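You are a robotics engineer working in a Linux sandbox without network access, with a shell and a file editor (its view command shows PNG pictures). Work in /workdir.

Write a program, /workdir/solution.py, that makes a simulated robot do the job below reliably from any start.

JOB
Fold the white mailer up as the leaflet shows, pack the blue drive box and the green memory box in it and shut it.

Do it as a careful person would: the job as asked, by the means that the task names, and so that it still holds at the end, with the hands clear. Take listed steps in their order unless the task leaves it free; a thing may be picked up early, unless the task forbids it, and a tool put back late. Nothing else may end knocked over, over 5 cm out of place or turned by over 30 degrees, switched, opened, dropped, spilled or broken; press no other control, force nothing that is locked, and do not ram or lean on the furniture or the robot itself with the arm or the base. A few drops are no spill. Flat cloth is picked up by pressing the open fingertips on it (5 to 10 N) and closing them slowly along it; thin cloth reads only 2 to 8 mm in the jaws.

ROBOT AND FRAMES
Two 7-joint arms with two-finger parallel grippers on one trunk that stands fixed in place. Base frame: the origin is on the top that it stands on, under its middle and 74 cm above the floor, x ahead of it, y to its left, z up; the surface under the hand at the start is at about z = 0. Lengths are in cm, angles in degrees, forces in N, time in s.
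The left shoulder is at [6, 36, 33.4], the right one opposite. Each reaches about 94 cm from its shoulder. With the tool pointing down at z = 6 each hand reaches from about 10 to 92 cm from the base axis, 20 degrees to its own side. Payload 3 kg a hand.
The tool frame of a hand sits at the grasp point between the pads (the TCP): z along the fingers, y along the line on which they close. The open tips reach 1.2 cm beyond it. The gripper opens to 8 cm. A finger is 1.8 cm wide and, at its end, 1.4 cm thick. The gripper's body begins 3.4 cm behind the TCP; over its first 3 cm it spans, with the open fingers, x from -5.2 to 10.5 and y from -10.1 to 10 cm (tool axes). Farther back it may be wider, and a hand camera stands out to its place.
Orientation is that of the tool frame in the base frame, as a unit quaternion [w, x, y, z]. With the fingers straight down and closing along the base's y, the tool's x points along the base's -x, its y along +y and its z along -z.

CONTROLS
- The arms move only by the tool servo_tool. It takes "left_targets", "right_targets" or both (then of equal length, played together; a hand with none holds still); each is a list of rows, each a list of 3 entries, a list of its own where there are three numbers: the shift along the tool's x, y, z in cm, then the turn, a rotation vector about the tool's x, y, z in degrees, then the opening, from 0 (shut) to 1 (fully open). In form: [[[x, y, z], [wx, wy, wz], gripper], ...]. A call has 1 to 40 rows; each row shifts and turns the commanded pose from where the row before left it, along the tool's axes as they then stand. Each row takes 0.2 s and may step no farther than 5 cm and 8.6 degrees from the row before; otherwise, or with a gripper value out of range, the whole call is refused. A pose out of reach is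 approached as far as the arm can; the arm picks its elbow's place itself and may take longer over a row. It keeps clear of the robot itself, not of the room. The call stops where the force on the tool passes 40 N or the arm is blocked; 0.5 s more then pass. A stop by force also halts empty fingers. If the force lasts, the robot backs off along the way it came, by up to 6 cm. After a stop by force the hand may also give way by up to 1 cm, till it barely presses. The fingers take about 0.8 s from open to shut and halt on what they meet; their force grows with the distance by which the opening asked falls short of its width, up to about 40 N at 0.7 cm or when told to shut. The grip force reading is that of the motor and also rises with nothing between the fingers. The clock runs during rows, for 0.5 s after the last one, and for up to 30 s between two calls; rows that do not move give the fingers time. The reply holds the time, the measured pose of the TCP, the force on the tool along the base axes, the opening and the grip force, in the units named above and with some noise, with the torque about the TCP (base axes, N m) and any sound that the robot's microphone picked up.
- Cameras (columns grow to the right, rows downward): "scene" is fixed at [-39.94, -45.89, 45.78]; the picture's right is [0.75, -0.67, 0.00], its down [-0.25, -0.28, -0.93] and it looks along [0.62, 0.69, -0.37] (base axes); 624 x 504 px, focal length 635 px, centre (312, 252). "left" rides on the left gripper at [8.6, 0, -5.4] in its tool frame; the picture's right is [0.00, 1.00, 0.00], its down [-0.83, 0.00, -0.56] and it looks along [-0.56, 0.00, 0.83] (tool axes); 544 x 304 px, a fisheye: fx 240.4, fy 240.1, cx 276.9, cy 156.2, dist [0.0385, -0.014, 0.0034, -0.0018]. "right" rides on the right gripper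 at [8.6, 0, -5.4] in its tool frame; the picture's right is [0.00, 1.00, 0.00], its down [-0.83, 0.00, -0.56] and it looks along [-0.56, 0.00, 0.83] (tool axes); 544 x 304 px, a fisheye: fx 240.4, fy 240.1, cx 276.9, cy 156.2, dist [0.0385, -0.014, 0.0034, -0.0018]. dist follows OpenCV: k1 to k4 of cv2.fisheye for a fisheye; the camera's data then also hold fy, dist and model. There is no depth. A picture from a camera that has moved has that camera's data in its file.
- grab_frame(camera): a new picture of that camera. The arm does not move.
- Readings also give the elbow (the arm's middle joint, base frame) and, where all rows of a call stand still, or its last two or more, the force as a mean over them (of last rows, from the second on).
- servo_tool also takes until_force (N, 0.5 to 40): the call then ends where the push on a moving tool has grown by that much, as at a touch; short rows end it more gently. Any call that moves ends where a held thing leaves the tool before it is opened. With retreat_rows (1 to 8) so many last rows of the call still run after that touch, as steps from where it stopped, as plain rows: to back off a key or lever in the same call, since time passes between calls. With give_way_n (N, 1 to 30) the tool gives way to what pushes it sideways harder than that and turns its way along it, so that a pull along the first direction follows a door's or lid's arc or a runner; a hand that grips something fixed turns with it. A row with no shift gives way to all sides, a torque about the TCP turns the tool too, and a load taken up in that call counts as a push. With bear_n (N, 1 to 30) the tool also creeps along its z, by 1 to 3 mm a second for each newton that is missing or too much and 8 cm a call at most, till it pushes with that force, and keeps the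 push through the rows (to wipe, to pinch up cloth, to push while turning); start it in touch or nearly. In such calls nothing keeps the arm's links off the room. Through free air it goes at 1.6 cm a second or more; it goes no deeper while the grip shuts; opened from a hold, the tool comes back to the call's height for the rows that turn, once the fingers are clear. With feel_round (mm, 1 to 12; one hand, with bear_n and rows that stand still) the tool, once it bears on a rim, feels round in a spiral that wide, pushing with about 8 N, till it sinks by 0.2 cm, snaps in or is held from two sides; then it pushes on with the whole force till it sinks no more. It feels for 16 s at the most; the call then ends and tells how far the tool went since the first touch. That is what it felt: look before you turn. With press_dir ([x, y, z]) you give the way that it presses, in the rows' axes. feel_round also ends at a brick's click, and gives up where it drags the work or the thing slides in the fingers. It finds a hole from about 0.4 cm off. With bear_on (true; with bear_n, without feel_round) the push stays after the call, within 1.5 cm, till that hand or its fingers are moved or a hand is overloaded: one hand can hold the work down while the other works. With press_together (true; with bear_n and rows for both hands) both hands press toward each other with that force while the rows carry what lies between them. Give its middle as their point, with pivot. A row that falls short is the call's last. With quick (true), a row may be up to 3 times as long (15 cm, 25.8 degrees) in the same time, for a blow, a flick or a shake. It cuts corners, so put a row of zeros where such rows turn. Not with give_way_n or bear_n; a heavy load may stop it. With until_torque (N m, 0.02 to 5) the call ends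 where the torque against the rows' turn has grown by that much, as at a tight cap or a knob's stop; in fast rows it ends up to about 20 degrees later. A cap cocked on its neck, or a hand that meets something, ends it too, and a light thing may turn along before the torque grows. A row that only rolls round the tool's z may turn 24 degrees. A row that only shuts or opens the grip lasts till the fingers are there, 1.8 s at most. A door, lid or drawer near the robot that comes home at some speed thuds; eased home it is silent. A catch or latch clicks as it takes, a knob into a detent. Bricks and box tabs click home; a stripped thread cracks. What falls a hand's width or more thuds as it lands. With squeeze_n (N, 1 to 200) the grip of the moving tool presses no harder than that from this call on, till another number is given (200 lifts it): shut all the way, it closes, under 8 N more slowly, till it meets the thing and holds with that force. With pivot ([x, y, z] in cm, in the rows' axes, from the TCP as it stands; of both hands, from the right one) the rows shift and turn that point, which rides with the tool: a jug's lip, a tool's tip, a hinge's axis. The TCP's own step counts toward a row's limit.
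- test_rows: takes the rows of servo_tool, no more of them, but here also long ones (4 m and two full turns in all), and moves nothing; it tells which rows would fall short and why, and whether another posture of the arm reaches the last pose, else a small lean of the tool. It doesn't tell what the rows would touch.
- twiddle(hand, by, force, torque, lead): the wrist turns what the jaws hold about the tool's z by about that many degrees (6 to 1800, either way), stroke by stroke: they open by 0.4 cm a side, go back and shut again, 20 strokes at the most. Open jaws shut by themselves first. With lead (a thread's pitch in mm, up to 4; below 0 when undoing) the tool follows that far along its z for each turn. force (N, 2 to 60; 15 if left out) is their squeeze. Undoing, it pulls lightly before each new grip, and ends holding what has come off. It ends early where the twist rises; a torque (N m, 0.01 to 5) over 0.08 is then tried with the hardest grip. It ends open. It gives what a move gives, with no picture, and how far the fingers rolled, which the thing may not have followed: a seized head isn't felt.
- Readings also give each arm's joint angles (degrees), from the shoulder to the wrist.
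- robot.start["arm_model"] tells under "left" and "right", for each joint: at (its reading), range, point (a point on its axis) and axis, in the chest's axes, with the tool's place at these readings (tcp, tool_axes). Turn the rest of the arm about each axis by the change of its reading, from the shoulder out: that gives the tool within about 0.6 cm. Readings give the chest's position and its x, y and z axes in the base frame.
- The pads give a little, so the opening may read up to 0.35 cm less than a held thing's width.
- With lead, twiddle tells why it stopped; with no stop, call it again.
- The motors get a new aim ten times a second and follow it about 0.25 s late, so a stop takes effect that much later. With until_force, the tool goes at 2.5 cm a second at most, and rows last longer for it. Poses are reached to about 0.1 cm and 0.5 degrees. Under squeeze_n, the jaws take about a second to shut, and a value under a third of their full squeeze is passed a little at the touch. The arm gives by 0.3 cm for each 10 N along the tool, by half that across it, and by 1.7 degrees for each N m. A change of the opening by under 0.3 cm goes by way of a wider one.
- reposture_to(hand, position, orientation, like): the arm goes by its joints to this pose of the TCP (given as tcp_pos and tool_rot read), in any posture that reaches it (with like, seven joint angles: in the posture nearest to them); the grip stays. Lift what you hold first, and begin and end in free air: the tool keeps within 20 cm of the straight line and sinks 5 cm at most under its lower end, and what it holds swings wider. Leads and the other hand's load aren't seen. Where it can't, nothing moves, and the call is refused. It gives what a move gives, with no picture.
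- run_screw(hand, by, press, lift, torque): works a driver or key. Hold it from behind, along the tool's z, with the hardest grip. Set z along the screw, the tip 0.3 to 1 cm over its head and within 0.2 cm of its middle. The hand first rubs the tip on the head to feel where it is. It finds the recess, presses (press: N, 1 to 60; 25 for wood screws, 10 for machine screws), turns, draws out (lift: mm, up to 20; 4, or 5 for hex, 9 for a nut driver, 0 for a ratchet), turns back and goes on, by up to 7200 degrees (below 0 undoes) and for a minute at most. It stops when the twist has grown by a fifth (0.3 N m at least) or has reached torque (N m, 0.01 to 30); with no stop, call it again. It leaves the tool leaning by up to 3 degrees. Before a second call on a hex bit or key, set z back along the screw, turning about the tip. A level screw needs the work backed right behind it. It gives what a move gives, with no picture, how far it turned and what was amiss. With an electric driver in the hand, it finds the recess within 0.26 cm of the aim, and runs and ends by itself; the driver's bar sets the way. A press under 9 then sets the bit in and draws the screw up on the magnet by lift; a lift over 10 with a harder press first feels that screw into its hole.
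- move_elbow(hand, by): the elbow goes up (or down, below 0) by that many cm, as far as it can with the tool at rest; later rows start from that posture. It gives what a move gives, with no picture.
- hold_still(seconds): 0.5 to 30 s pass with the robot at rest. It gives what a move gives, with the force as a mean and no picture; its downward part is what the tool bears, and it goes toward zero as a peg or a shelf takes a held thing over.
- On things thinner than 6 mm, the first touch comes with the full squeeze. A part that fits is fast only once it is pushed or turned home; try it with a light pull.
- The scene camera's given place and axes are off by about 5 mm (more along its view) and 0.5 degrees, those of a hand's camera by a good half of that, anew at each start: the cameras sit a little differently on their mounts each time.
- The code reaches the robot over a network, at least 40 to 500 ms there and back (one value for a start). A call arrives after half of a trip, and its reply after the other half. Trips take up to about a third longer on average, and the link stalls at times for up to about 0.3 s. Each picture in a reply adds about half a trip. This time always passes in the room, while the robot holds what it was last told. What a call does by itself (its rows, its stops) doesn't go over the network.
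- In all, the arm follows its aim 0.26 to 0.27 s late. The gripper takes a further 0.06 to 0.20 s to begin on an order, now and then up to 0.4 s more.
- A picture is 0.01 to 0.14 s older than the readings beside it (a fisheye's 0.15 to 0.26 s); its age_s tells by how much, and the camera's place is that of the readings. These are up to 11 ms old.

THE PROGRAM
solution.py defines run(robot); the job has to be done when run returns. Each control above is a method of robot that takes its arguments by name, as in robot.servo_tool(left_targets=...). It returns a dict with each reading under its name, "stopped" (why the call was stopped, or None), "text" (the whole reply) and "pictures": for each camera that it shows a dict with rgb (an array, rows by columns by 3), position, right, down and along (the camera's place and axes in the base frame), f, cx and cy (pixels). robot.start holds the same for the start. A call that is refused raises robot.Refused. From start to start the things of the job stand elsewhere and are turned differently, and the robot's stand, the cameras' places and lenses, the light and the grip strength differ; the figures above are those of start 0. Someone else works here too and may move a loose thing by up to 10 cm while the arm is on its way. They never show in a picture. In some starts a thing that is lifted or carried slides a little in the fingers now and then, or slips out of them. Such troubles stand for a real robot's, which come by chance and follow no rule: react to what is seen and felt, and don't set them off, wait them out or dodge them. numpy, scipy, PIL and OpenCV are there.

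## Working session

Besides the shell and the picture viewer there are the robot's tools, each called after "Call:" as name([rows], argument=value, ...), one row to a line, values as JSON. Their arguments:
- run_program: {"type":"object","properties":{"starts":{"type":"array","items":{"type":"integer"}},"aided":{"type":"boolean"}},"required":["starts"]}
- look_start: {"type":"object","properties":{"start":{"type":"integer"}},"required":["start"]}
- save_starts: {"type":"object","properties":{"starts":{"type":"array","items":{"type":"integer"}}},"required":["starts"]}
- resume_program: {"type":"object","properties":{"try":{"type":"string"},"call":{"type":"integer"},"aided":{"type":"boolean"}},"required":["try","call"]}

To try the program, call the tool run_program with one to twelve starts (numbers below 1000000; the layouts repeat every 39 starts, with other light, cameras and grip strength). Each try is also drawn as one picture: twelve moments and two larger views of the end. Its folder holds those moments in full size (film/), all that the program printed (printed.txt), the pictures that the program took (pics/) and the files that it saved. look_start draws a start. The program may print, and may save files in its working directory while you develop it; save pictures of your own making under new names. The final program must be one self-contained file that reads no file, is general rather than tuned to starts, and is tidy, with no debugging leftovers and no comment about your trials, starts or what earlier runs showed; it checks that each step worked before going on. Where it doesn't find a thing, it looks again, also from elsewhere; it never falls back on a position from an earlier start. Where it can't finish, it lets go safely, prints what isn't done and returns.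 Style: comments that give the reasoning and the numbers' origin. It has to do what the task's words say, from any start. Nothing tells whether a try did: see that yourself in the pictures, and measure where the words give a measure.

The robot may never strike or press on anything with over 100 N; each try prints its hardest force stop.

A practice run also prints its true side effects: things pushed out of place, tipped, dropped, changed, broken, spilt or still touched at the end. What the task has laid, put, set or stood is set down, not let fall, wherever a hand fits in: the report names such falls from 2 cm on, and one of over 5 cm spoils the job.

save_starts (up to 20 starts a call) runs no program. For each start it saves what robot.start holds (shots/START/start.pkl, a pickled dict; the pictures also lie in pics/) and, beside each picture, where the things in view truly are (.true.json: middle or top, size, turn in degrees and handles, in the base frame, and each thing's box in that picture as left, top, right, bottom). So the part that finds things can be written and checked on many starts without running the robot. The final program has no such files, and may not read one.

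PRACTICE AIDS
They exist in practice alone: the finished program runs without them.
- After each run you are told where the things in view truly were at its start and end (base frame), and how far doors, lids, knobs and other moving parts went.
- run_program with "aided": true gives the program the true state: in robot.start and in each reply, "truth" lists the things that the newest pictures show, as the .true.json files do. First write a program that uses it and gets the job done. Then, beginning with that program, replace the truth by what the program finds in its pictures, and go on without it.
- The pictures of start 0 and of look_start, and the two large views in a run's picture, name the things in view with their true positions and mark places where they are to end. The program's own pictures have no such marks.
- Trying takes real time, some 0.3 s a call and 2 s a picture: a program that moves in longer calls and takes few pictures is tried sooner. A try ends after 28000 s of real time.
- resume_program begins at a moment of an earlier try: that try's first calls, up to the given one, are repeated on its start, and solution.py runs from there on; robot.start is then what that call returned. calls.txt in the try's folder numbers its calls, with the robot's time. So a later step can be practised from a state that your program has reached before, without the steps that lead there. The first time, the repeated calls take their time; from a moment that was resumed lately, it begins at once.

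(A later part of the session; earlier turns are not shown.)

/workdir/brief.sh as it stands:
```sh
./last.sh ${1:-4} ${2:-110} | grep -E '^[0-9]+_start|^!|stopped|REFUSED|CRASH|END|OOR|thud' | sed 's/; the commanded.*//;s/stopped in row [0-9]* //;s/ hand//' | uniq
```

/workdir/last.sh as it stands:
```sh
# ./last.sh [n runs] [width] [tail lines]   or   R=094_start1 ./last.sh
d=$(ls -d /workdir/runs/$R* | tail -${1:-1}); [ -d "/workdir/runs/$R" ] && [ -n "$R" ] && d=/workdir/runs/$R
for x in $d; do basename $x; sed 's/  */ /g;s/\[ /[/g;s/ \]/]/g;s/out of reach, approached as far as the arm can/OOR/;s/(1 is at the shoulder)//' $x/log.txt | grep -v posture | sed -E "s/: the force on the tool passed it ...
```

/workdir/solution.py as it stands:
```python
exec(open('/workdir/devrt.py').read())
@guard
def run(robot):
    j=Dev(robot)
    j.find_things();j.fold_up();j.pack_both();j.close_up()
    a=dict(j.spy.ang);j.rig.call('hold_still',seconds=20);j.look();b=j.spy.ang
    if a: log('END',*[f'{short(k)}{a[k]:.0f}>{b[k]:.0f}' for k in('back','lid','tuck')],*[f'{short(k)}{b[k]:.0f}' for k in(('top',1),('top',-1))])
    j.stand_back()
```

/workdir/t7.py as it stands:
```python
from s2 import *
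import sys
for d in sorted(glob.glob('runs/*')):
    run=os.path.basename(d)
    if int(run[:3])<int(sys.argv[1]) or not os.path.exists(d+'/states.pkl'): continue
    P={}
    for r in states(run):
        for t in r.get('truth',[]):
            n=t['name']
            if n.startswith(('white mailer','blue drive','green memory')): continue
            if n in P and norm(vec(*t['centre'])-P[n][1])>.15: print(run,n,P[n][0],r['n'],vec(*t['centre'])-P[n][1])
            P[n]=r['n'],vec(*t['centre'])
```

Call:
run_program(starts=[1045,1046,1047,1048,1049,1050,1051,1052,1053,1054,1055,1056], aided=true)

```text
start 1045: the program ran to its end; ended at 1010 s after 329 calls; force stops 0; side effects: none; picture: runs/123_start1045/film.png
truly, at the start (base frame, cm): white mailer middle [26.5, -0.8, 0.2], turned 92.0 degrees; blue drive box middle [26.0, -40.5, 0.8], turned 26.0 degrees; white mailer inside top [26.1, -0.8, 0.3], turned 92.0 degrees; green memory box middle [12.2, 19.8, 0.8], turned 135.0 degrees; white mailer left inner wall middle [27.3, -19.1, 0.2], turned to 0.0 degrees (shut 90.0, open 0.0); white mailer left wall top middle [27.1, -15.9, 0.2], turned to 0.0 degrees (shut 90.0, open 0.0); white mailer left front ear middle [35.2, -11.3, 0.2], turned to -0.0 degrees (shut 90.0, open 0.0); white mailer left outer wall middle [27.0, -12.6, 0.2], turned to -0.0 degrees (shut 90.0, open 0.0); white mailer right front ear middle [34.2, 10.4, 0.2], turned to -0.0 degrees (shut 90.0, open 0.0); white mailer front wall middle [34.8, -0.4, 0.2], turned to 0.0 degrees (shut 90.0, open 0.0); white mailer left back ear middle [18.8, -12.0, 0.2], turned to 0.0 degrees (shut 90.0, open 0.0); white mailer right outer wall middle [26.0, 11.0, 0.2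], turned to -0.0 degrees (shut 90.0, open 0.0); white mailer right wall top middle [25.9, 14.3, 0.2], turned to 0.0 degrees (shut 90.0, open 0.0); white mailer right inner wall middle [25.7, 17.5, 0.2], turned to 0.0 degrees (shut 90.0, open 0.0)
truly, at the end (base frame, cm): white mailer left wall top middle [23.7, -17.2, 6.1], turned to 85.1 degrees (shut 90.0, open 0.0); white mailer left outer wall middle [23.5, -17.5, 3.1], turned to 89.5 degrees (shut 90.0, open 0.0); white mailer left lid wing middle [24.1, -16.4, 3.8], turned to 92.6 degrees (shut 90.0, open 0.0); white mailer left inner wall middle [23.9, -16.9, 3.2], turned to 94.1 degrees (shut 90.0, open 0.0)
truly, parts that move: white mailer left inner wall turns from 90 (shut) to 0 (open) degrees: 0 at the start, 0 to 109.9 on the way, 94.1 at the end; white mailer left wall top turns from 90 (shut) to 0 (open) degrees: 0 at the start, -0.7 to 90.6 on the way, 85.1 at the end; white mailer left front ear turns from 90 (shut) to 0 (open) degrees: -0 at the start, -0 to 144.7 on the way, 89.4 at the end; white mailer left outer wall turns from 90 (shut) to 0 (open) degrees: -0 at the start, -0 to 90.4 on the way, 89.5 at the end; white mailer right front ear turns from 90 (shut) to 0 (open) degrees: -0 at the start, -0 to 142.5 on the way, 89.4 at the end; white mailer front wall turns from 90 (shut) to 0 (open) degrees: 0 at the start, -0.3 to 87.1 on the way, 83.9 at the end; white mailer left back ear turns from 90 (shut) to 0 (open) degrees: 0 at the start, 0 to 144 on the way, 89.5 at the end; white mailer right outer wall turns from 90 (shut) to 0 (open) degrees: -0 at the start, -0 to 90.5 on the way, 89.5 at the end

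start 1046: the program ran to its end; ended at 123 s after 79 calls; force stops 0; side effects: none; picture: runs/123_start1046/film.png
truly, at the start (base frame, cm): white mailer middle [19.7, 4.5, 0.2], turned 102.0 degrees; blue drive box middle [15.4, -24.5, 0.8], turned 125.0 degrees; white mailer inside top [19.4, 4.4, 0.3], turned 102.0 degrees; green memory box middle [0.0, 22.0, 0.8], turned -47.0 degrees; white mailer left front ear middle [30.0, -4.5, 0.2], turned to -0.0 degrees (shut 90.0, open 0.0); white mailer left inner wall middle [23.5, -13.4, 0.2], turned to 0.0 degrees (shut 90.0, open 0.0); white mailer left wall top middle [22.8, -10.3, 0.2], turned to 0.0 degrees (shut 90.0, open 0.0); white mailer left outer wall middle [22.1, -7.1, 0.2], turned to -0.0 degrees (shut 90.0, open 0.0); white mailer front wall middle [27.9, 6.2, 0.2], turned to 0.0 degrees (shut 90.0, open 0.0)
truly, at the end (base frame, cm): white mailer middle [19.7, 4.5, 0.2], turned 102.0 degrees; blue drive box middle [11.4, -30.9, 0.8], turned 119.0 degrees; white mailer inside top [19.4, 4.4, 0.3], turned 102.0 degrees; green memory box middle [31.0, 28.3, 0.8], turned -90.0 degrees; white mailer front wall middle [27.9, 6.2, 0.2], turned to 0.0 degrees (shut 90.0, open 0.0); white mailer back wall middle [11.6, 2.8, 0.2], turned to -0.0 degrees (shut 90.0, open 0.0); white mailer left outer wall middle [22.1, -7.1, 0.2], turned to -0.0 degrees (shut 90.0, open 0.0); white mailer right outer wall middle [17.3, 16.0, 0.2], turned to -0.0 degrees (shut 90.0, open 0.0); white mailer left front ear middle [30.0, -4.5, 0.2], turned to -0.0 degrees (shut 90.0, open 0.0); white mailer left back ear middle [13.9, -7.8, 0.2], turned to 0.0 degrees (shut 90.0, open 0.0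); white mailer right front ear middle [25.6, 16.8, 0.2], turned to -0.0 degrees (shut 90.0, open 0.0); white mailer right back ear middle [9.5, 13.5, 0.2], turned to 0.0 degrees (shut 90.0, open 0.0); white mailer left wall top middle [22.8, -10.3, 0.2], turned to 0.0 degrees (shut 90.0, open 0.0); white mailer right wall top middle [16.7, 19.3, 0.2], turned to 0.0 degrees (shut 90.0, open 0.0); white mailer lid middle [3.5, 1.1, 0.2], turned to -0.0 degrees (shut 90.0, open 0.0); white mailer left inner wall middle [23.5, -13.4, 0.2], turned to 0.0 degrees (shut 90.0, open 0.0)
truly, parts that move: white mailer left front ear turns from 90 (shut) to 0 (open) degrees: -0 at the start, -0 to -0 on the way, -0 at the end; white mailer left inner wall turns from 90 (shut) to 0 (open) degrees: 0 at the start, 0 to 0 on the way, 0 at the end; white mailer left wall top turns from 90 (shut) to 0 (open) degrees: 0 at the start, 0 to 0 on the way, 0 at the end; white mailer left outer wall turns from 90 (shut) to 0 (open) degrees: -0 at the start, -0 to -0 on the way, -0 at the end; white mailer front wall turns from 90 (shut) to 0 (open) degrees: 0 at the start, 0 to 0 on the way, 0 at the end; white mailer right outer wall turns from 90 (shut) to 0 (open) degrees: -0 at the start, -0 to -0 on the way, -0 at the end; white mailer right wall top turns from 90 (shut) to 0 (open) degrees: 0 at the start, 0 to 0 on the way, 0 at the end; white mailer right front ear turns from 90 (shut) to 0 (open) degrees: -0 at the start, -0 to -0 on the way, -0 at the end

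start 1047: the program ran to its end; ended at 1076 s after 369 calls; force stops 0; side effects: none; picture: runs/123_start1047/film.png
truly, at the start (base frame, cm): white mailer middle [20.1, 21.7, 0.2], turned 70.0 degrees; blue drive box middle [15.2, -12.5, 0.8], turned -164.0 degrees; white mailer inside top [19.7, 21.8, 0.3], turned 70.0 degrees; green memory box middle [24.4, 50.9, 0.8], turned -91.0 degrees; white mailer left front ear middle [24.1, 8.7, 0.2], turned to -0.0 degrees (shut 90.0, open 0.0); white mailer front wall middle [27.9, 18.9, 0.2], turned to 0.0 degrees (shut 90.0, open 0.0)
truly, at the end (base frame, cm): white mailer left wall top middle [23.7, -17.2, 6.1], turned to 84.9 degrees (shut 90.0, open 0.0); white mailer left outer wall middle [23.5, -17.5, 3.1], turned to 89.5 degrees (shut 90.0, open 0.0); white mailer left lid wing middle [23.7, -16.3, 3.8], turned to 88.9 degrees (shut 90.0, open 0.0); white mailer left inner wall middle [23.9, -16.9, 3.2], turned to 94.4 degrees (shut 90.0, open 0.0)
truly, parts that move: white mailer left front ear turns from 90 (shut) to 0 (open) degrees: -0 at the start, -0 to 141.9 on the way, 89.4 at the end; white mailer front wall turns from 90 (shut) to 0 (open) degrees: 0 at the start, -0.2 to 87.7 on the way, 84.2 at the end; white mailer right inner wall turns from 90 (shut) to 0 (open) degrees: 0 at the start, 0 to 109 on the way, 89.3 at the end; white mailer right wall top turns from 90 (shut) to 0 (open) degrees: 0 at the start, 0 to 97.1 on the way, 90 at the end; white mailer right outer wall turns from 90 (shut) to 0 (open) degrees: -0 at the start, -0 to 90.4 on the way, 89.5 at the end; white mailer right front ear turns from 90 (shut) to 0 (open) degrees: -0 at the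 start, -0 to 145 on the way, 89.4 at the end; white mailer right back ear turns from 90 (shut) to 0 (open) degrees: 0 at the start, 0 to 141.2 on the way, 89.4 at the end; white mailer left outer wall turns from 90 (shut) to 0 (open) degrees: -0 at the start, -0.1 to 90.4 on the way, 89.5 at the end

start 1048: the program ran to its end; ended at 932 s after 325 calls; force stops 4, the hardest at 40 N; side effects: none; picture: runs/123_start1048/film.png
truly, at the start (base frame, cm): white mailer middle [33.5, 14.9, 0.2], turned 94.0 degrees; blue drive box middle [19.7, -19.3, 0.8], turned -175.0 degrees; white mailer inside top [33.1, 14.9, 0.3], turned 94.0 degrees; green memory box middle [30.6, 44.5, 0.8], turned 71.0 degrees; white mailer left front ear middle [42.5, 4.7, 0.2], turned to -0.0 degrees (shut 90.0, open 0.0); white mailer front wall middle [41.8, 15.5, 0.2], turned to 0.0 degrees (shut 90.0, open 0.0); white mailer left outer wall middle [34.4, 3.1, 0.2], turned to -0.0 degrees (shut 90.0, open 0.0); white mailer left wall top middle [34.6, -0.1, 0.2], turned to 0.0 degrees (shut 90.0, open 0.0); white mailer left inner wall middle [34.9, -3.4, 0.2], turned to 0.0 degrees (shut 90.0, open 0.0); white mailer right inner wall middle [32.0, 33.1, 0.2], turned to 0.0 degrees (shut 90.0, open 0.0); white mailer right front ear middle [40.8, 26.4, 0.2], turned to -0.0 degrees (shut 90.0, open 0.0); white mailer left back ear middle [26.1, 3.4, 0.2], turned to 0.0 degrees (shut 90.0, open 0.0); white mailer right wall top middle [32.3, 29.9, 0.2], turned to 0.0 degrees (shut 90.0, open 0.0); white mailer back wall middle [25.1, 14.2, 0.2], turned to -0.0 degrees (shut 90.0, open 0.0); white mailer right outer wall middle [32.5, 26.7, 0.2], turned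 to -0.0 degrees (shut 90.0, open 0.0); white mailer left lid wing middle [17.7, 3.8, 0.2], turned to 0.0 degrees (shut 90.0, open 0.0)
truly, at the end (base frame, cm): white mailer middle [28.1, -9.9, 0.2], turned 60.0 degrees; white mailer left wall top middle [23.9, -17.3, 6.1], turned to 84.8 degrees (shut 90.0, open 0.0); white mailer left front ear middle [26.8, -19.0, 3.2], turned to 89.4 degrees (shut 90.0, open 0.0); white mailer left lid wing middle [24.3, -16.7, 3.9], turned to 88.9 degrees (shut 90.0, open 0.0); white mailer left outer wall middle [23.7, -17.6, 3.1], turned to 89.5 degrees (shut 90.0, open 0.0); white mailer left inner wall middle [24.1, -17.0, 3.2], turned to 94.4 degrees (shut 90.0, open 0.0)
truly, parts that move: white mailer left front ear turns from 90 (shut) to 0 (open) degrees: -0 at the start, -0 to 143.2 on the way, 89.4 at the end; white mailer front wall turns from 90 (shut) to 0 (open) degrees: 0 at the start, 0 to 87.2 on the way, 83.9 at the end; white mailer left outer wall turns from 90 (shut) to 0 (open) degrees: -0 at the start, -0 to 90.3 on the way, 89.5 at the end; white mailer left wall top turns from 90 (shut) to 0 (open) degrees: 0 at the start, -0.6 to 89.9 on the way, 84.8 at the end; white mailer left inner wall turns from 90 (shut) to 0 (open) degrees: 0 at the start, 0 to 111.2 on the way, 94.4 at the end; white mailer right inner wall turns from 90 (shut) to 0 (open) degrees: 0 at the start, 0 to 109.5 on the way, 90.8 at the end; white mailer right front ear turns from 90 (shut) to 0 (open) degrees: -0 at the start, -0 to 143.9 on the way, 89.4 at the end; white mailer left back ear turns from 90 (shut) to 0 (open) degrees: 0 at the start, 0 to 143.3 on the way, 89.5 at the end

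start 1049: the program ran to its end; ended at 1093 s after 360 calls; force stops 0; side effects: none; picture: runs/123_start1049/film.png
truly, at the start (base frame, cm): white mailer middle [9.6, -17.6, 0.2], turned -77.0 degrees; blue drive box middle [22.2, 11.6, 0.8], turned -131.0 degrees; white mailer inside top [10.0, -17.5, 0.3], turned -77.0 degrees; green memory box middle [27.1, -41.7, 0.8], turned 152.0 degrees; mailer leaflet middle [53.3, -13.8, 13.3], turned -104.0 degrees; white mailer tuck flap middle [33.3, -12.0, 0.2], turned to -0.0 degrees (shut 90.0, open 0.0); white mailer lid middle [25.7, -13.8, 0.2], turned to -0.0 degrees (shut 90.0, open 0.0); white mailer left lid wing middle [23.5, -4.2, 0.2], turned to 0.0 degrees (shut 90.0, open 0.0); white mailer right lid wing middle [28.1, -23.4, 0.2], turned to 0.0 degrees (shut 90.0, open 0.0)
truly, at the end (base frame, cm): white mailer left wall top middle [23.8, -17.1, 6.1], turned to 85.1 degrees (shut 90.0, open 0.0); white mailer left lid wing middle [24.2, -16.4, 3.9], turned to 89.9 degrees (shut 90.0, open 0.0); white mailer left outer wall middle [23.6, -17.4, 3.1], turned to 89.5 degrees (shut 90.0, open 0.0); white mailer left inner wall middle [24.0, -16.8, 3.2], turned to 94.2 degrees (shut 90.0, open 0.0)
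truly, parts that move: white mailer tuck flap turns from 90 (shut) to 0 (open) degrees: -0 at the start, -0.4 to 100.4 on the way, 90.5 at the end; white mailer lid turns from 90 (shut) to 0 (open) degrees: -0 at the start, -1.9 to 88.5 on the way, 88.5 at the end; white mailer left lid wing turns from 90 (shut) to 0 (open) degrees: 0 at the start, -0.7 to 156 on the way, 89.9 at the end; white mailer right lid wing turns from 90 (shut) to 0 (open) degrees: 0 at the start, 0 to 157.1 on the way, 90.3 at the end; white mailer right inner wall turns from 90 (shut) to 0 (open) degrees: 0 at the start, 0 to 109.2 on the way, 90.3 at the end; white mailer right back ear turns from 90 (shut) to 0 (open) degrees: 0 at the start, 0 to 144.4 on the way, 89.4 at the end; white mailer right wall top turns from 90 (shut) to 0 (open) degrees: 0 at the start, 0 to 98.2 on the way, 89 at the end; white mailer right outer wall turns from 90 (shut) to 0 (open) degrees: -0 at the start, -0 to 90.5 on the way, 89.5 at the end

start 1050: the program ran to its end; ended at 683 s after 283 calls; force stops 0; side effects: memory box on the floor; memory box was dropped, not set down; green memory box was let fall 76 cm into its place; picture: runs/123_start1050/film.png
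truly, at the start (base frame, cm): white mailer middle [23.2, -10.6, 0.2], turned 78.0 degrees; blue drive box middle [28.5, -40.4, 0.8], turned -138.0 degrees; white mailer inside top [22.8, -10.5, 0.3], turned 78.0 degrees; green memory box middle [19.2, 21.4, 0.8], turned -157.0 degrees; white mailer right front ear middle [33.4, -1.7, 0.2], turned to -0.0 degrees (shut 90.0, open 0.0); white mailer left front ear middle [29.0, -22.9, 0.2], turned to -0.0 degrees (shut 90.0, open 0.0); white mailer left inner wall middle [19.5, -28.6, 0.2], turned to 0.0 degrees (shut 90.0, open 0.0); white mailer right inner wall middle [26.9, 7.3, 0.2], turned to 0.0 degrees (shut 90.0, open 0.0); white mailer front wall middle [31.3, -12.3, 0.2], turned to 0.0 degrees (shut 90.0, open 0.0)
truly, at the end (base frame, cm): white mailer middle [26.8, 4.9, 0.2], turned 95.0 degrees; blue drive box middle [34.0, -51.1, 0.8], turned -180.0 degrees; white mailer inside top [26.4, 4.9, 0.3], turned 95.0 degrees; white mailer tuck flap middle [19.5, 4.2, 19.0], turned to 0.6 degrees (shut 90.0, open 0.0); white mailer lid middle [20.3, 4.3, 11.2], turned to 0.3 degrees (shut 90.0, open 0.0); white mailer left lid wing middle [21.2, -5.5, 11.3], turned to 0.2 degrees (shut 90.0, open 0.0); white mailer right lid wing middle [19.3, 14.1, 11.3], turned to 0.1 degrees (shut 90.0, open 0.0); white mailer left wall top middle [27.6, -3.6, 6.1], turned to 86.8 degrees (shut 90.0, open 0.0); white mailer right wall top middle [26.0, 13.4, 6.1], turned to 89.8 degrees (shut 90.0, open 0.0); white mailer back wall middle [21.1, 4.4, 3.1], turned to 83.8 degrees (shut 90.0, open 0.0); white mailer left back ear middle [24.3, -3.9, 3.2], turned to 89.4 degrees (shut 90.0, open 0.0); white mailer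 right back ear middle [22.7, 13.1, 3.2], turned to 89.4 degrees (shut 90.0, open 0.0); white mailer left inner wall middle [27.6, -3.2, 3.2], turned to 92.5 degrees (shut 90.0, open 0.0); white mailer right inner wall middle [26.0, 13.0, 3.2], turned to 89.5 degrees (shut 90.0, open 0.0); white mailer left outer wall middle [27.6, -3.9, 3.1], turned to 89.5 degrees (shut 90.0, open 0.0); white mailer right outer wall middle [26.0, 13.7, 3.1], turned to 89.4 degrees (shut 90.0, open 0.0)
truly, parts that move: white mailer right front ear turns from 90 (shut) to 0 (open) degrees: -0 at the start, -0 to 145.2 on the way, 89.4 at the end; white mailer left front ear turns from 90 (shut) to 0 (open) degrees: -0 at the start, -0 to 144.4 on the way, 89.4 at the end; white mailer left inner wall turns from 90 (shut) to 0 (open) degrees: 0 at the start, 0 to 110.5 on the way, 92.5 at the end; white mailer right inner wall turns from 90 (shut) to 0 (open) degrees: 0 at the start, 0 to 106.9 on the way, 89.5 at the end; white mailer front wall turns from 90 (shut) to 0 (open) degrees: 0 at the start, -0.5 to 87.5 on the way, 83.7 at the end; white mailer left wall top turns from 90 (shut) to 0 (open) degrees: 0 at the start, -0.6 to 90.8 on the way, 86.8 at the end; white mailer left outer wall turns from 90 (shut) to 0 (open) degrees: -0 at the start, -0 to 90.4 on the way, 89.5 at the end; white mailer right wall top turns from 90 (shut) to 0 (open) degrees: 0 at the start, 0 to 98.1 on the way, 89.8 at the end

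start 1051: the program ran to its end; ended at 1041 s after 334 calls; force stops 1, the hardest at 40 N; side effects: none; picture: runs/123_start1051/film.png
truly, at the start (base frame, cm): white mailer middle [21.1, 6.5, 0.2], turned 111.0 degrees; blue drive box middle [28.4, -33.5, 0.8], turned -17.0 degrees; white mailer inside top [20.7, 6.3, 0.3], turned 111.0 degrees; green memory box middle [28.4, 27.3, 0.8], turned -2.0 degrees; white mailer left front ear middle [32.6, -0.8, 0.2], turned to -0.0 degrees (shut 90.0, open 0.0); white mailer left inner wall middle [27.5, -10.7, 0.2], turned to 0.0 degrees (shut 90.0, open 0.0); white mailer left wall top middle [26.4, -7.6, 0.2], turned to 0.0 degrees (shut 90.0, open 0.0); white mailer left outer wall middle [25.2, -4.6, 0.2], turned to -0.0 degrees (shut 90.0, open 0.0); white mailer right front ear middle [24.9, 19.5, 0.2], turned to -0.0 degrees (shut 90.0, open 0.0); white mailer front wall middle [28.9, 9.4, 0.2], turned to 0.0 degrees (shut 90.0, open 0.0); white mailer left back ear middle [17.2, -6.6, 0.2], turned to 0.0 degrees (shut 90.0, open 0.0)
truly, at the end (base frame, cm): white mailer middle [28.0, -9.8, 0.2], turned 59.0 degrees; white mailer left wall top middle [23.7, -17.2, 6.1], turned to 85.6 degrees (shut 90.0, open 0.0); white mailer left lid wing middle [24.1, -16.5, 3.9], turned to 89.5 degrees (shut 90.0, open 0.0); white mailer left outer wall middle [23.5, -17.4, 3.1], turned to 89.5 degrees (shut 90.0, open 0.0); white mailer left inner wall middle [23.8, -16.8, 3.2], turned to 93.7 degrees (shut 90.0, open 0.0)
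truly, parts that move: white mailer left front ear turns from 90 (shut) to 0 (open) degrees: -0 at the start, -0 to 143.8 on the way, 89.4 at the end; white mailer left inner wall turns from 90 (shut) to 0 (open) degrees: 0 at the start, 0 to 111.3 on the way, 93.7 at the end; white mailer left wall top turns from 90 (shut) to 0 (open) degrees: 0 at the start, -0.7 to 89.8 on the way, 85.6 at the end; white mailer left outer wall turns from 90 (shut) to 0 (open) degrees: -0 at the start, -0 to 90.2 on the way, 89.5 at the end; white mailer right front ear turns from 90 (shut) to 0 (open) degrees: -0 at the start, -0 to 142.7 on the way, 89.4 at the end; white mailer front wall turns from 90 (shut) to 0 (open) degrees: 0 at the start, -0.3 to 87.3 on the way, 83.9 at the end; white mailer left back ear turns from 90 (shut) to 0 (open) degrees: 0 at the start, 0 to 142.4 on the way, 89.5 at the end; white mailer right inner wall turns from 90 (shut) to 0 (open) degrees: 0 at the start, 0 to 108.4 on the way, 90.2 at the end

start 1052: the program ran to its end; ended at 1072 s after 393 calls; force stops 0; side effects: none; picture: runs/123_start1052/film.png
truly, at the start (base frame, cm): white mailer middle [12.8, 14.6, 0.2], turned -78.0 degrees; blue drive box middle [31.8, 48.7, 0.8], turned 88.0 degrees; white mailer inside top [13.2, 14.7, 0.3], turned -78.0 degrees; green memory box middle [12.5, -17.7, 0.8], turned 125.0 degrees; mailer leaflet middle [50.0, 16.8, 13.3], turned -88.0 degrees; white mailer tuck flap middle [36.6, 19.7, 0.2], turned to -0.0 degrees (shut 90.0, open 0.0); white mailer right lid wing middle [31.1, 8.4, 0.2], turned to 0.0 degrees (shut 90.0, open 0.0); white mailer left lid wing middle [26.9, 27.7, 0.2], turned to 0.0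 degrees (shut 90.0, open 0.0); white mailer lid middle [29.0, 18.1, 0.2], turned to -0.0 degrees (shut 90.0, open 0.0); white mailer left back ear middle [18.5, 26.9, 0.2], turned to 0.0 degrees (shut 90.0, open 0.0); white mailer right back ear middle [23.1, 5.7, 0.2], turned to 0.0 degrees (shut 90.0, open 0.0)
truly, at the end (base frame, cm): white mailer left wall top middle [26.1, -18.2, 6.1], turned to 88.3 degrees (shut 90.0, open 0.0); white mailer left outer wall middle [26.2, -18.5, 3.1], turned to 89.5 degrees (shut 90.0, open 0.0); white mailer left lid wing middle [25.9, -17.3, 3.9], turned to 92.4 degrees (shut 90.0, open 0.0); white mailer left inner wall middle [26.0, -17.9, 3.2], turned to 91.0 degrees (shut 90.0, open 0.0); mailer leaflet middle [50.0, 16.8, 13.3], turned -88.0 degrees
truly, parts that move: white mailer tuck flap turns from 90 (shut) to 0 (open) degrees: -0 at the start, -0 to 101.7 on the way, 90.1 at the end; white mailer right lid wing turns from 90 (shut) to 0 (open) degrees: 0 at the start, 0 to 158.9 on the way, 91.2 at the end; white mailer left lid wing turns from 90 (shut) to 0 (open) degrees: 0 at the start, -0.6 to 160.9 on the way, 92.4 at the end; white mailer lid turns from 90 (shut) to 0 (open) degrees: -0 at the start, -2.8 to 88.9 on the way, 88.9 at the end; white mailer left back ear turns from 90 (shut) to 0 (open) degrees: 0 at the start, 0 to 142.7 on the way, 89.5 at the end; white mailer right back ear turns from 90 (shut) to 0 (open) degrees: 0 at the start, 0 to 146.7 on the way, 89.5 at the end; white mailer left inner wall turns from 90 (shut) to 0 (open) degrees: 0 at the start, -1.6 to 111.9 on the way, 91 at the end; white mailer left wall top turns from 90 (shut) to 0 (open) degrees: 0 at the start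, -0.7 to 90 on the way, 88.3 at the end

start 1053: the program ran to its end; ended at 1102 s after 412 calls; force stops 1, the hardest at 40 N; side effects: none; picture: runs/123_start1053/film.png
truly, at the start (base frame, cm): white mailer middle [13.5, 19.3, 0.2], turned -109.0 degrees; blue drive box middle [24.1, 49.5, 0.8], turned 151.0 degrees; white mailer inside top [13.8, 19.2, 0.3], turned -109.0 degrees; green memory box middle [25.5, -16.9, 0.8], turned 48.0 degrees; mailer leaflet middle [51.1, 16.1, 13.3], turned -82.0 degrees; white mailer tuck flap middle [36.5, 11.5, 0.2], turned to -0.0 degrees (shut 90.0, open 0.0); white mailer left lid wing middle [32.4, 23.3, 0.2], turned to 0.0 degrees (shut 90.0, open 0.0); white mailer lid middle [29.1, 14.0, 0.2], turned to -0.0 degrees (shut 90.0, open 0.0)
truly, at the end (base frame, cm): white mailer left wall top middle [26.1, -18.2, 6.1], turned to 89.5 degrees (shut 90.0, open 0.0); white mailer left outer wall middle [26.2, -18.5, 3.1], turned to 89.5 degrees (shut 90.0, open 0.0); white mailer left lid wing middle [25.8, -17.3, 3.9], turned to 94.0 degrees (shut 90.0, open 0.0); white mailer left inner wall middle [26.0, -17.8, 3.2], turned to 89.8 degrees (shut 90.0, open 0.0); mailer leaflet middle [51.2, 16.1, 13.3], turned -82.0 degrees
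truly, parts that move: white mailer tuck flap turns from 90 (shut) to 0 (open) degrees: -0 at the start, -0 to 99.6 on the way, 89.2 at the end; white mailer left lid wing turns from 90 (shut) to 0 (open) degrees: 0 at the start, 0 to 163.9 on the way, 94 at the end; white mailer lid turns from 90 (shut) to 0 (open) degrees: -0 at the start, -1.5 to 89.7 on the way, 89.7 at the end; white mailer left inner wall turns from 90 (shut) to 0 (open) degrees: 0 at the start, 0 to 110.1 on the way, 89.8 at the end; white mailer left wall top turns from 90 (shut) to 0 (open) degrees: 0 at the start, -0.6 to 90.7 on the way, 89.5 at the end; white mailer left back ear turns from 90 (shut) to 0 (open) degrees: 0 at the start, 0 to 145.2 on the way, 89.5 at the end; white mailer left outer wall turns from 90 (shut) to 0 (open) degrees: -0 at the start, -0 to 90.4 on the way, 89.5 at the end; white mailer left front ear turns from 90 (shut) to 0 (open) degrees: -0 at the start, -0 to 144.3 on the way, 89.4 at the end

start 1054: the program ran to its end; ended at 888 s after 312 calls; force stops 0; side effects: none; picture: runs/123_start1054/film.png
truly, at the start (base frame, cm): white mailer middle [28.5, -1.3, 0.2], turned 86.0 degrees; blue drive box middle [25.2, -33.9, 0.8], turned 27.0 degrees; white mailer inside top [28.1, -1.3, 0.3], turned 86.0 degrees; green memory box middle [11.7, 19.9, 0.8], turned 70.0 degrees; white mailer right front ear middle [37.5, 8.9, 0.2], turned to -0.0 degrees (shut 90.0, open 0.0); white mailer front wall middle [36.8, -1.9, 0.2], turned to 0.0 degrees (shut 90.0, open 0.0); white mailer right inner wall middle [29.8, 17.0, 0.2], turned to 0.0 degrees (shut 90.0, open 0.0); white mailer right wall top middle [29.6, 13.7, 0.2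], turned to 0.0 degrees (shut 90.0, open 0.0); white mailer right outer wall middle [29.4, 10.5, 0.2], turned to -0.0 degrees (shut 90.0, open 0.0); white mailer left front ear middle [36.0, -12.7, 0.2], turned to -0.0 degrees (shut 90.0, open 0.0); white mailer left inner wall middle [27.2, -19.6, 0.2], turned to 0.0 degrees (shut 90.0, open 0.0)
truly, at the end (base frame, cm): white mailer left wall top middle [23.9, -17.3, 6.1], turned to 86.4 degrees (shut 90.0, open 0.0); white mailer left lid wing middle [24.3, -16.6, 3.8], turned to 88.9 degrees (shut 90.0, open 0.0); white mailer left outer wall middle [23.7, -17.6, 3.1], turned to 89.5 degrees (shut 90.0, open 0.0); white mailer left inner wall middle [24.1, -16.9, 3.2], turned to 92.9 degrees (shut 90.0, open 0.0)
truly, parts that move: white mailer right front ear turns from 90 (shut) to 0 (open) degrees: -0 at the start, -0 to 144.1 on the way, 89.4 at the end; white mailer front wall turns from 90 (shut) to 0 (open) degrees: 0 at the start, -0.2 to 88.2 on the way, 83.9 at the end; white mailer right inner wall turns from 90 (shut) to 0 (open) degrees: 0 at the start, -0.1 to 109.3 on the way, 90.2 at the end; white mailer right wall top turns from 90 (shut) to 0 (open) degrees: 0 at the start, 0 to 98.1 on the way, 89.1 at the end; white mailer right outer wall turns from 90 (shut) to 0 (open) degrees: -0 at the start, -0.1 to 90.5 on the way, 89.5 at the end; white mailer left front ear turns from 90 (shut) to 0 (open) degrees: -0 at the start, -0 to 144.3 on the way, 89.4 at the end; white mailer left inner wall turns from 90 (shut) to 0 (open) degrees: 0 at the start, 0 to 110 on the way, 92.9 at the end; white mailer right back ear turns from 90 (shut) to 0 (open) degrees: 0 at the start, 0 to 143.2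 on the way, 89.5 at the end

start 1055: the program ran to its end; ended at 1130 s after 432 calls; force stops 9, the hardest at 40 N; side effects: none; picture: runs/123_start1055/film.png
truly, at the start (base frame, cm): white mailer middle [8.0, 16.6, 0.2], turned -52.0 degrees; blue drive box middle [24.2, 47.7, 0.8], turned 112.0 degrees; white mailer inside top [8.3, 16.8, 0.3], turned -52.0 degrees; mailer leaflet middle [45.6, 26.5, 13.3], turned -76.0 degrees; insulating tape middle [61.0, -16.0, 1.0], turned -90.0 degrees; white mailer right lid wing middle [27.2, 19.0, 0.2], turned to 0.0 degrees (shut 90.0, open 0.0); mug middle [58.0, -30.0, 4.8], turned -50.0 degrees; white mailer right back ear middle [21.2, 13.0, 0.2], turned to 0.0 degrees (shut 90.0, open 0.0); white mailer right inner wall middle [19.2, 2.1, 0.2], turned to 0.0 degrees (shut 90.0, open 0.0); white mailer right wall top middle [17.3, 4.7, 0.2], turned to 0.0 degrees (shut 90.0, open 0.0); white mailer tuck flap middle [27.3, 31.5, 0.2], turned to -0.0 degrees (shut 90.0, open 0.0)
truly, at the end (base frame, cm): mailer leaflet middle [45.6, 26.5, 13.3], turned -76.0 degrees; white mailer left wall top middle [26.3, -18.3, 6.1], turned to 88.9 degrees (shut 90.0, open 0.0); white mailer left outer wall middle [26.3, -18.6, 3.1], turned to 89.5 degrees (shut 90.0, open 0.0); white mailer left lid wing middle [26.1, -17.4, 4.0], turned to 92.6 degrees (shut 90.0, open 0.0); white mailer left inner wall middle [26.1, -17.9, 3.2], turned to 90.4 degrees (shut 90.0, open 0.0); mug middle [58.0, -30.0, 4.8], turned -50.0 degrees
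truly, parts that move: white mailer right lid wing turns from 90 (shut) to 0 (open) degrees: 0 at the start, 0 to 160.9 on the way, 92.1 at the end; white mailer right back ear turns from 90 (shut) to 0 (open) degrees: 0 at the start, 0 to 143.6 on the way, 89.5 at the end; white mailer right inner wall turns from 90 (shut) to 0 (open) degrees: 0 at the start, 0 to 107.6 on the way, 91.2 at the end; white mailer right wall top turns from 90 (shut) to 0 (open) degrees: 0 at the start, 0 to 97.9 on the way, 88.1 at the end; white mailer tuck flap turns from 90 (shut) to 0 (open) degrees: -0 at the start, -0 to 99.2 on the way, 90.9 at the end; white mailer left lid wing turns from 90 (shut) to 0 (open) degrees: 0 at the start, 0 to 161.6 on the way, 92.6 at the end; white mailer lid turns from 90 (shut) to 0 (open) degrees: -0 at the start, -1.2 to 87.9 on the way, 87.9 at the end; white mailer back wall turns from 90 (shut) to 0 (open) degrees: -0 at the start, -0.1 to 91.3 on the way, 91.2 at the end

start 1056: the program ran to its end; ended at 1058 s after 360 calls; force stops 0; side effects: none; picture: runs/123_start1056/film.png
truly, at the start (base frame, cm): white mailer middle [13.5, -18.7, 0.2], turned -68.0 degrees; blue drive box middle [15.6, 10.7, 0.8], turned -64.0 degrees; white mailer inside top [13.8, -18.6, 0.3], turned -68.0 degrees; green memory box middle [22.6, -54.1, 0.8], turned -149.0 degrees; mailer leaflet middle [56.3, -14.2, 13.3], turned -97.0 degrees; white mailer right inner wall middle [20.2, -35.7, 0.2], turned to 0.0 degrees (shut 90.0, open 0.0); white mailer right wall top middle [19.0, -32.7, 0.2], turned to 0.0 degrees (shut 90.0, open 0.0); white mailer tuck flap middle [36.1, -9.8, 0.2], turned to -0.0 degrees (shut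 90.0, open 0.0); white mailer right back ear middle [25.1, -25.8, 0.2], turned to 0.0 degrees (shut 90.0, open 0.0); white mailer right outer wall middle [17.8, -29.7, 0.2], turned to -0.0 degrees (shut 90.0, open 0.0); white mailer right lid wing middle [32.5, -21.8, 0.2], turned to 0.0 degrees (shut 90.0, open 0.0); white mailer right front ear middle [9.8, -31.8, 0.2], turned to -0.0 degrees (shut 90.0, open 0.0); white mailer lid middle [28.9, -12.6, 0.2], turned to -0.0 degrees (shut 90.0, open 0.0); mug middle [63.0, -65.0, 4.8], turned -50.0 degrees; white mailer left lid wing middle [25.3, -3.5, 0.2], turned to 0.0 degrees (shut 90.0, open 0.0); insulating tape middle [66.0, -51.0, 1.0], turned -90.0 degrees
truly, at the end (base frame, cm): white mailer left wall top middle [23.5, -17.1, 6.1], turned to 86.0 degrees (shut 90.0, open 0.0); white mailer left lid wing middle [23.9, -16.3, 3.8], turned to 90.5 degrees (shut 90.0, open 0.0); white mailer left outer wall middle [23.3, -17.4, 3.1], turned to 89.5 degrees (shut 90.0, open 0.0); white mailer left inner wall middle [23.7, -16.7, 3.2], turned to 93.3 degrees (shut 90.0, open 0.0)
truly, parts that move: white mailer right inner wall turns from 90 (shut) to 0 (open) degrees: 0 at the start, 0 to 110.6 on the way, 90.2 at the end; white mailer right wall top turns from 90 (shut) to 0 (open) degrees: 0 at the start, -0.1 to 96.2 on the way, 89.1 at the end; white mailer tuck flap turns from 90 (shut) to 0 (open) degrees: -0 at the start, -0 to 102.3 on the way, 89.8 at the end; white mailer right back ear turns from 90 (shut) to 0 (open) degrees: 0 at the start, 0 to 142.8 on the way, 89.5 at the end; white mailer right outer wall turns from 90 (shut) to 0 (open) degrees: -0 at the start, -0.1 to 90.5 on the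 way, 89.5 at the end; white mailer right lid wing turns from 90 (shut) to 0 (open) degrees: 0 at the start, 0 to 161.8 on the way, 93 at the end; white mailer right front ear turns from 90 (shut) to 0 (open) degrees: -0 at the start, -0 to 142.2 on the way, 89.4 at the end; white mailer lid turns from 90 (shut) to 0 (open) degrees: -0 at the start, -0.9 to 89.3 on the way, 89.3 at the end
```

```bash
cd /workdir && ./brief.sh 12; python3 t7.py 123
```

```text
123_start1045
 34>> (right): the held thing left the tool
! 35 setting the blue box aside: the box is not in the jaws
END B91>91 L89>89 T90>90 rt89 lt85
123_start1046
! 36 setting the blue box aside: the left met nothing where it should
CRASH Unfinished('finding the blue box') [('clear_zone', 56), ('attempt', 72), ('attempt', 43), ('<lambda>', 5
123_start1047
! 245 packing the green box: the box is not in the jaws
! again 346 shutting the lid
END B86>86 L95>95 T84>84 rt90 lt85
123_start1048
 31>> (left) at 40 N
 33>> (left) at 40 N
 35>> (left) at 40 N
 37>> (left) at 40 N
END B91>91 L88>88 T90>90 rt88 lt85
123_start1049
END B91>91 L88>88 T90>90 rt89 lt85
123_start1050
 236>> (left): the arm was blocked (forearm on something outside)
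 237>> heard: thud
 237>> (left): the held thing left the tool
! 240 packing the green box: (left): the arm was blocked (forearm on something outside)
CRASH Unfinished('finding the green box') [('pack', 221), ('attempt', 72), ('attempt', 43), ('look', 215), ('s
123_start1051
 44>> (left) at 40 N
END B91>91 L89>89 T90>90 rt89 lt86
123_start1052
! again 241 lifting a side
END B91>91 L89>89 T90>90 rt88 lt88
123_start1053
 24>> (left): the held thing left the tool
! 25 setting the blue box aside: the box is not in the jaws
 212>> (right) at 40 N
END B90>90 L90>90 T89>89 rt88 lt90
123_start1054
END B91>91 L90>90 T90>90 rt89 lt86
123_start1055
 56>> (left) at 40 N
 58>> (left) at 40 N
 60>> (left) at 40 N
 62>> (left) at 40 N
 64>> (left) at 40 N
 66>> (left) at 40 N
 68>> (left) at 40 N
 166>> (left) at 40 N
 170>> (right) at 40 N
END B91>91 L88>88 T91>91 rt88 lt89
123_start1056
END B91>91 L89>89 T90>90 rt89 lt86
```

```bash
cd /workdir && wc -l src/*.py && ls | head -80 && cat brief.sh last.sh mk.sh build.sh
```

```text
   110 src/a_head.py
    87 src/b_arm.py
    90 src/c_card.py
   184 src/d_plan.py
   152 src/e_rig.py
   337 src/f_see.py
   300 src/g_strokes.py
   250 src/h_bench.py
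   307 src/i_move.py
   274 src/j_job.py
    14 src/k_run.py
  2105 total
__pycache__
arms.py
brief.sh
build.sh
cam.py
dev.py
devrt.py
dry.sh
ed.py
final.py
full_dev.py
good1.py
last.sh
lay.py
mk.sh
model.py
mont.py
pics
plan.py
pv.py
runs
s2.py
search.py
shots
solution.py
src
start0
t.py
t2.py
t3.py
t4.py
t5.py
t6.py
t7.py
view.py
vt.py
./last.sh ${1:-4} ${2:-110} | grep -E '^[0-9]+_start|^!|stopped|REFUSED|CRASH|END|OOR|thud' | sed 's/; the commanded.*//;s/stopped in row [0-9]* //;s/ hand//' | uniq
# ./last.sh [n runs] [width] [tail lines]   or   R=094_start1 ./last.sh
d=$(ls -d /workdir/runs/$R* | tail -${1:-1}); [ -d "/workdir/runs/$R" ] && [ -n "$R" ] && d=/workdir/runs/$R
for x in $d; do basename $x; sed 's/  */ /g;s/\[ /[/g;s/ \]/]/g;s/out of reach, approached as far as the arm can/OOR/;s/(1 is at the shoulder)//' $x/log.txt | grep -v posture | sed -E "s/: the force on the tool passed its limit//;s/ \(the readings.*//;s/ [lr][0-9]+:-?0\.[0-2][0-9]//g;s/ true \[-?0\.[0-2]? -?0\.[0-2]? -?0\.[0-7]?\]//;s/ [lr][fb]e(89|90)//g;s/left ([0-9-])/L\1/g;s/right ([0-9-])/R\1/g" | cut -c1-${2:-200} | tail -${3:-200}; done
# ./mk.sh 'code'  (fresh start)   or   ./mk.sh RUN CALL 'code'  (resume); code goes into run(), j = job
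if [ $# -eq 1 ]; then H="j=Dev(robot)"; C="$1"; else H="j=resume(robot,'$1',$2)"; C="$3"; fi
printf "exec(open('/workdir/devrt.py').read())\n@guard\ndef run(robot):\n    %s;rig=j.rig\n" "$H" > /workdir/solution.py; echo "$C" | sed 's/^/    /' >> /workdir/solution.py
cat src/*.py > solution.py; cp solution.py final.py; python3 -m pyflakes solution.py 2>/dev/null; python3 -c "import ast;ast.parse(open('solution.py').read())"; awk 'length>110' solution.py | wc -l
```

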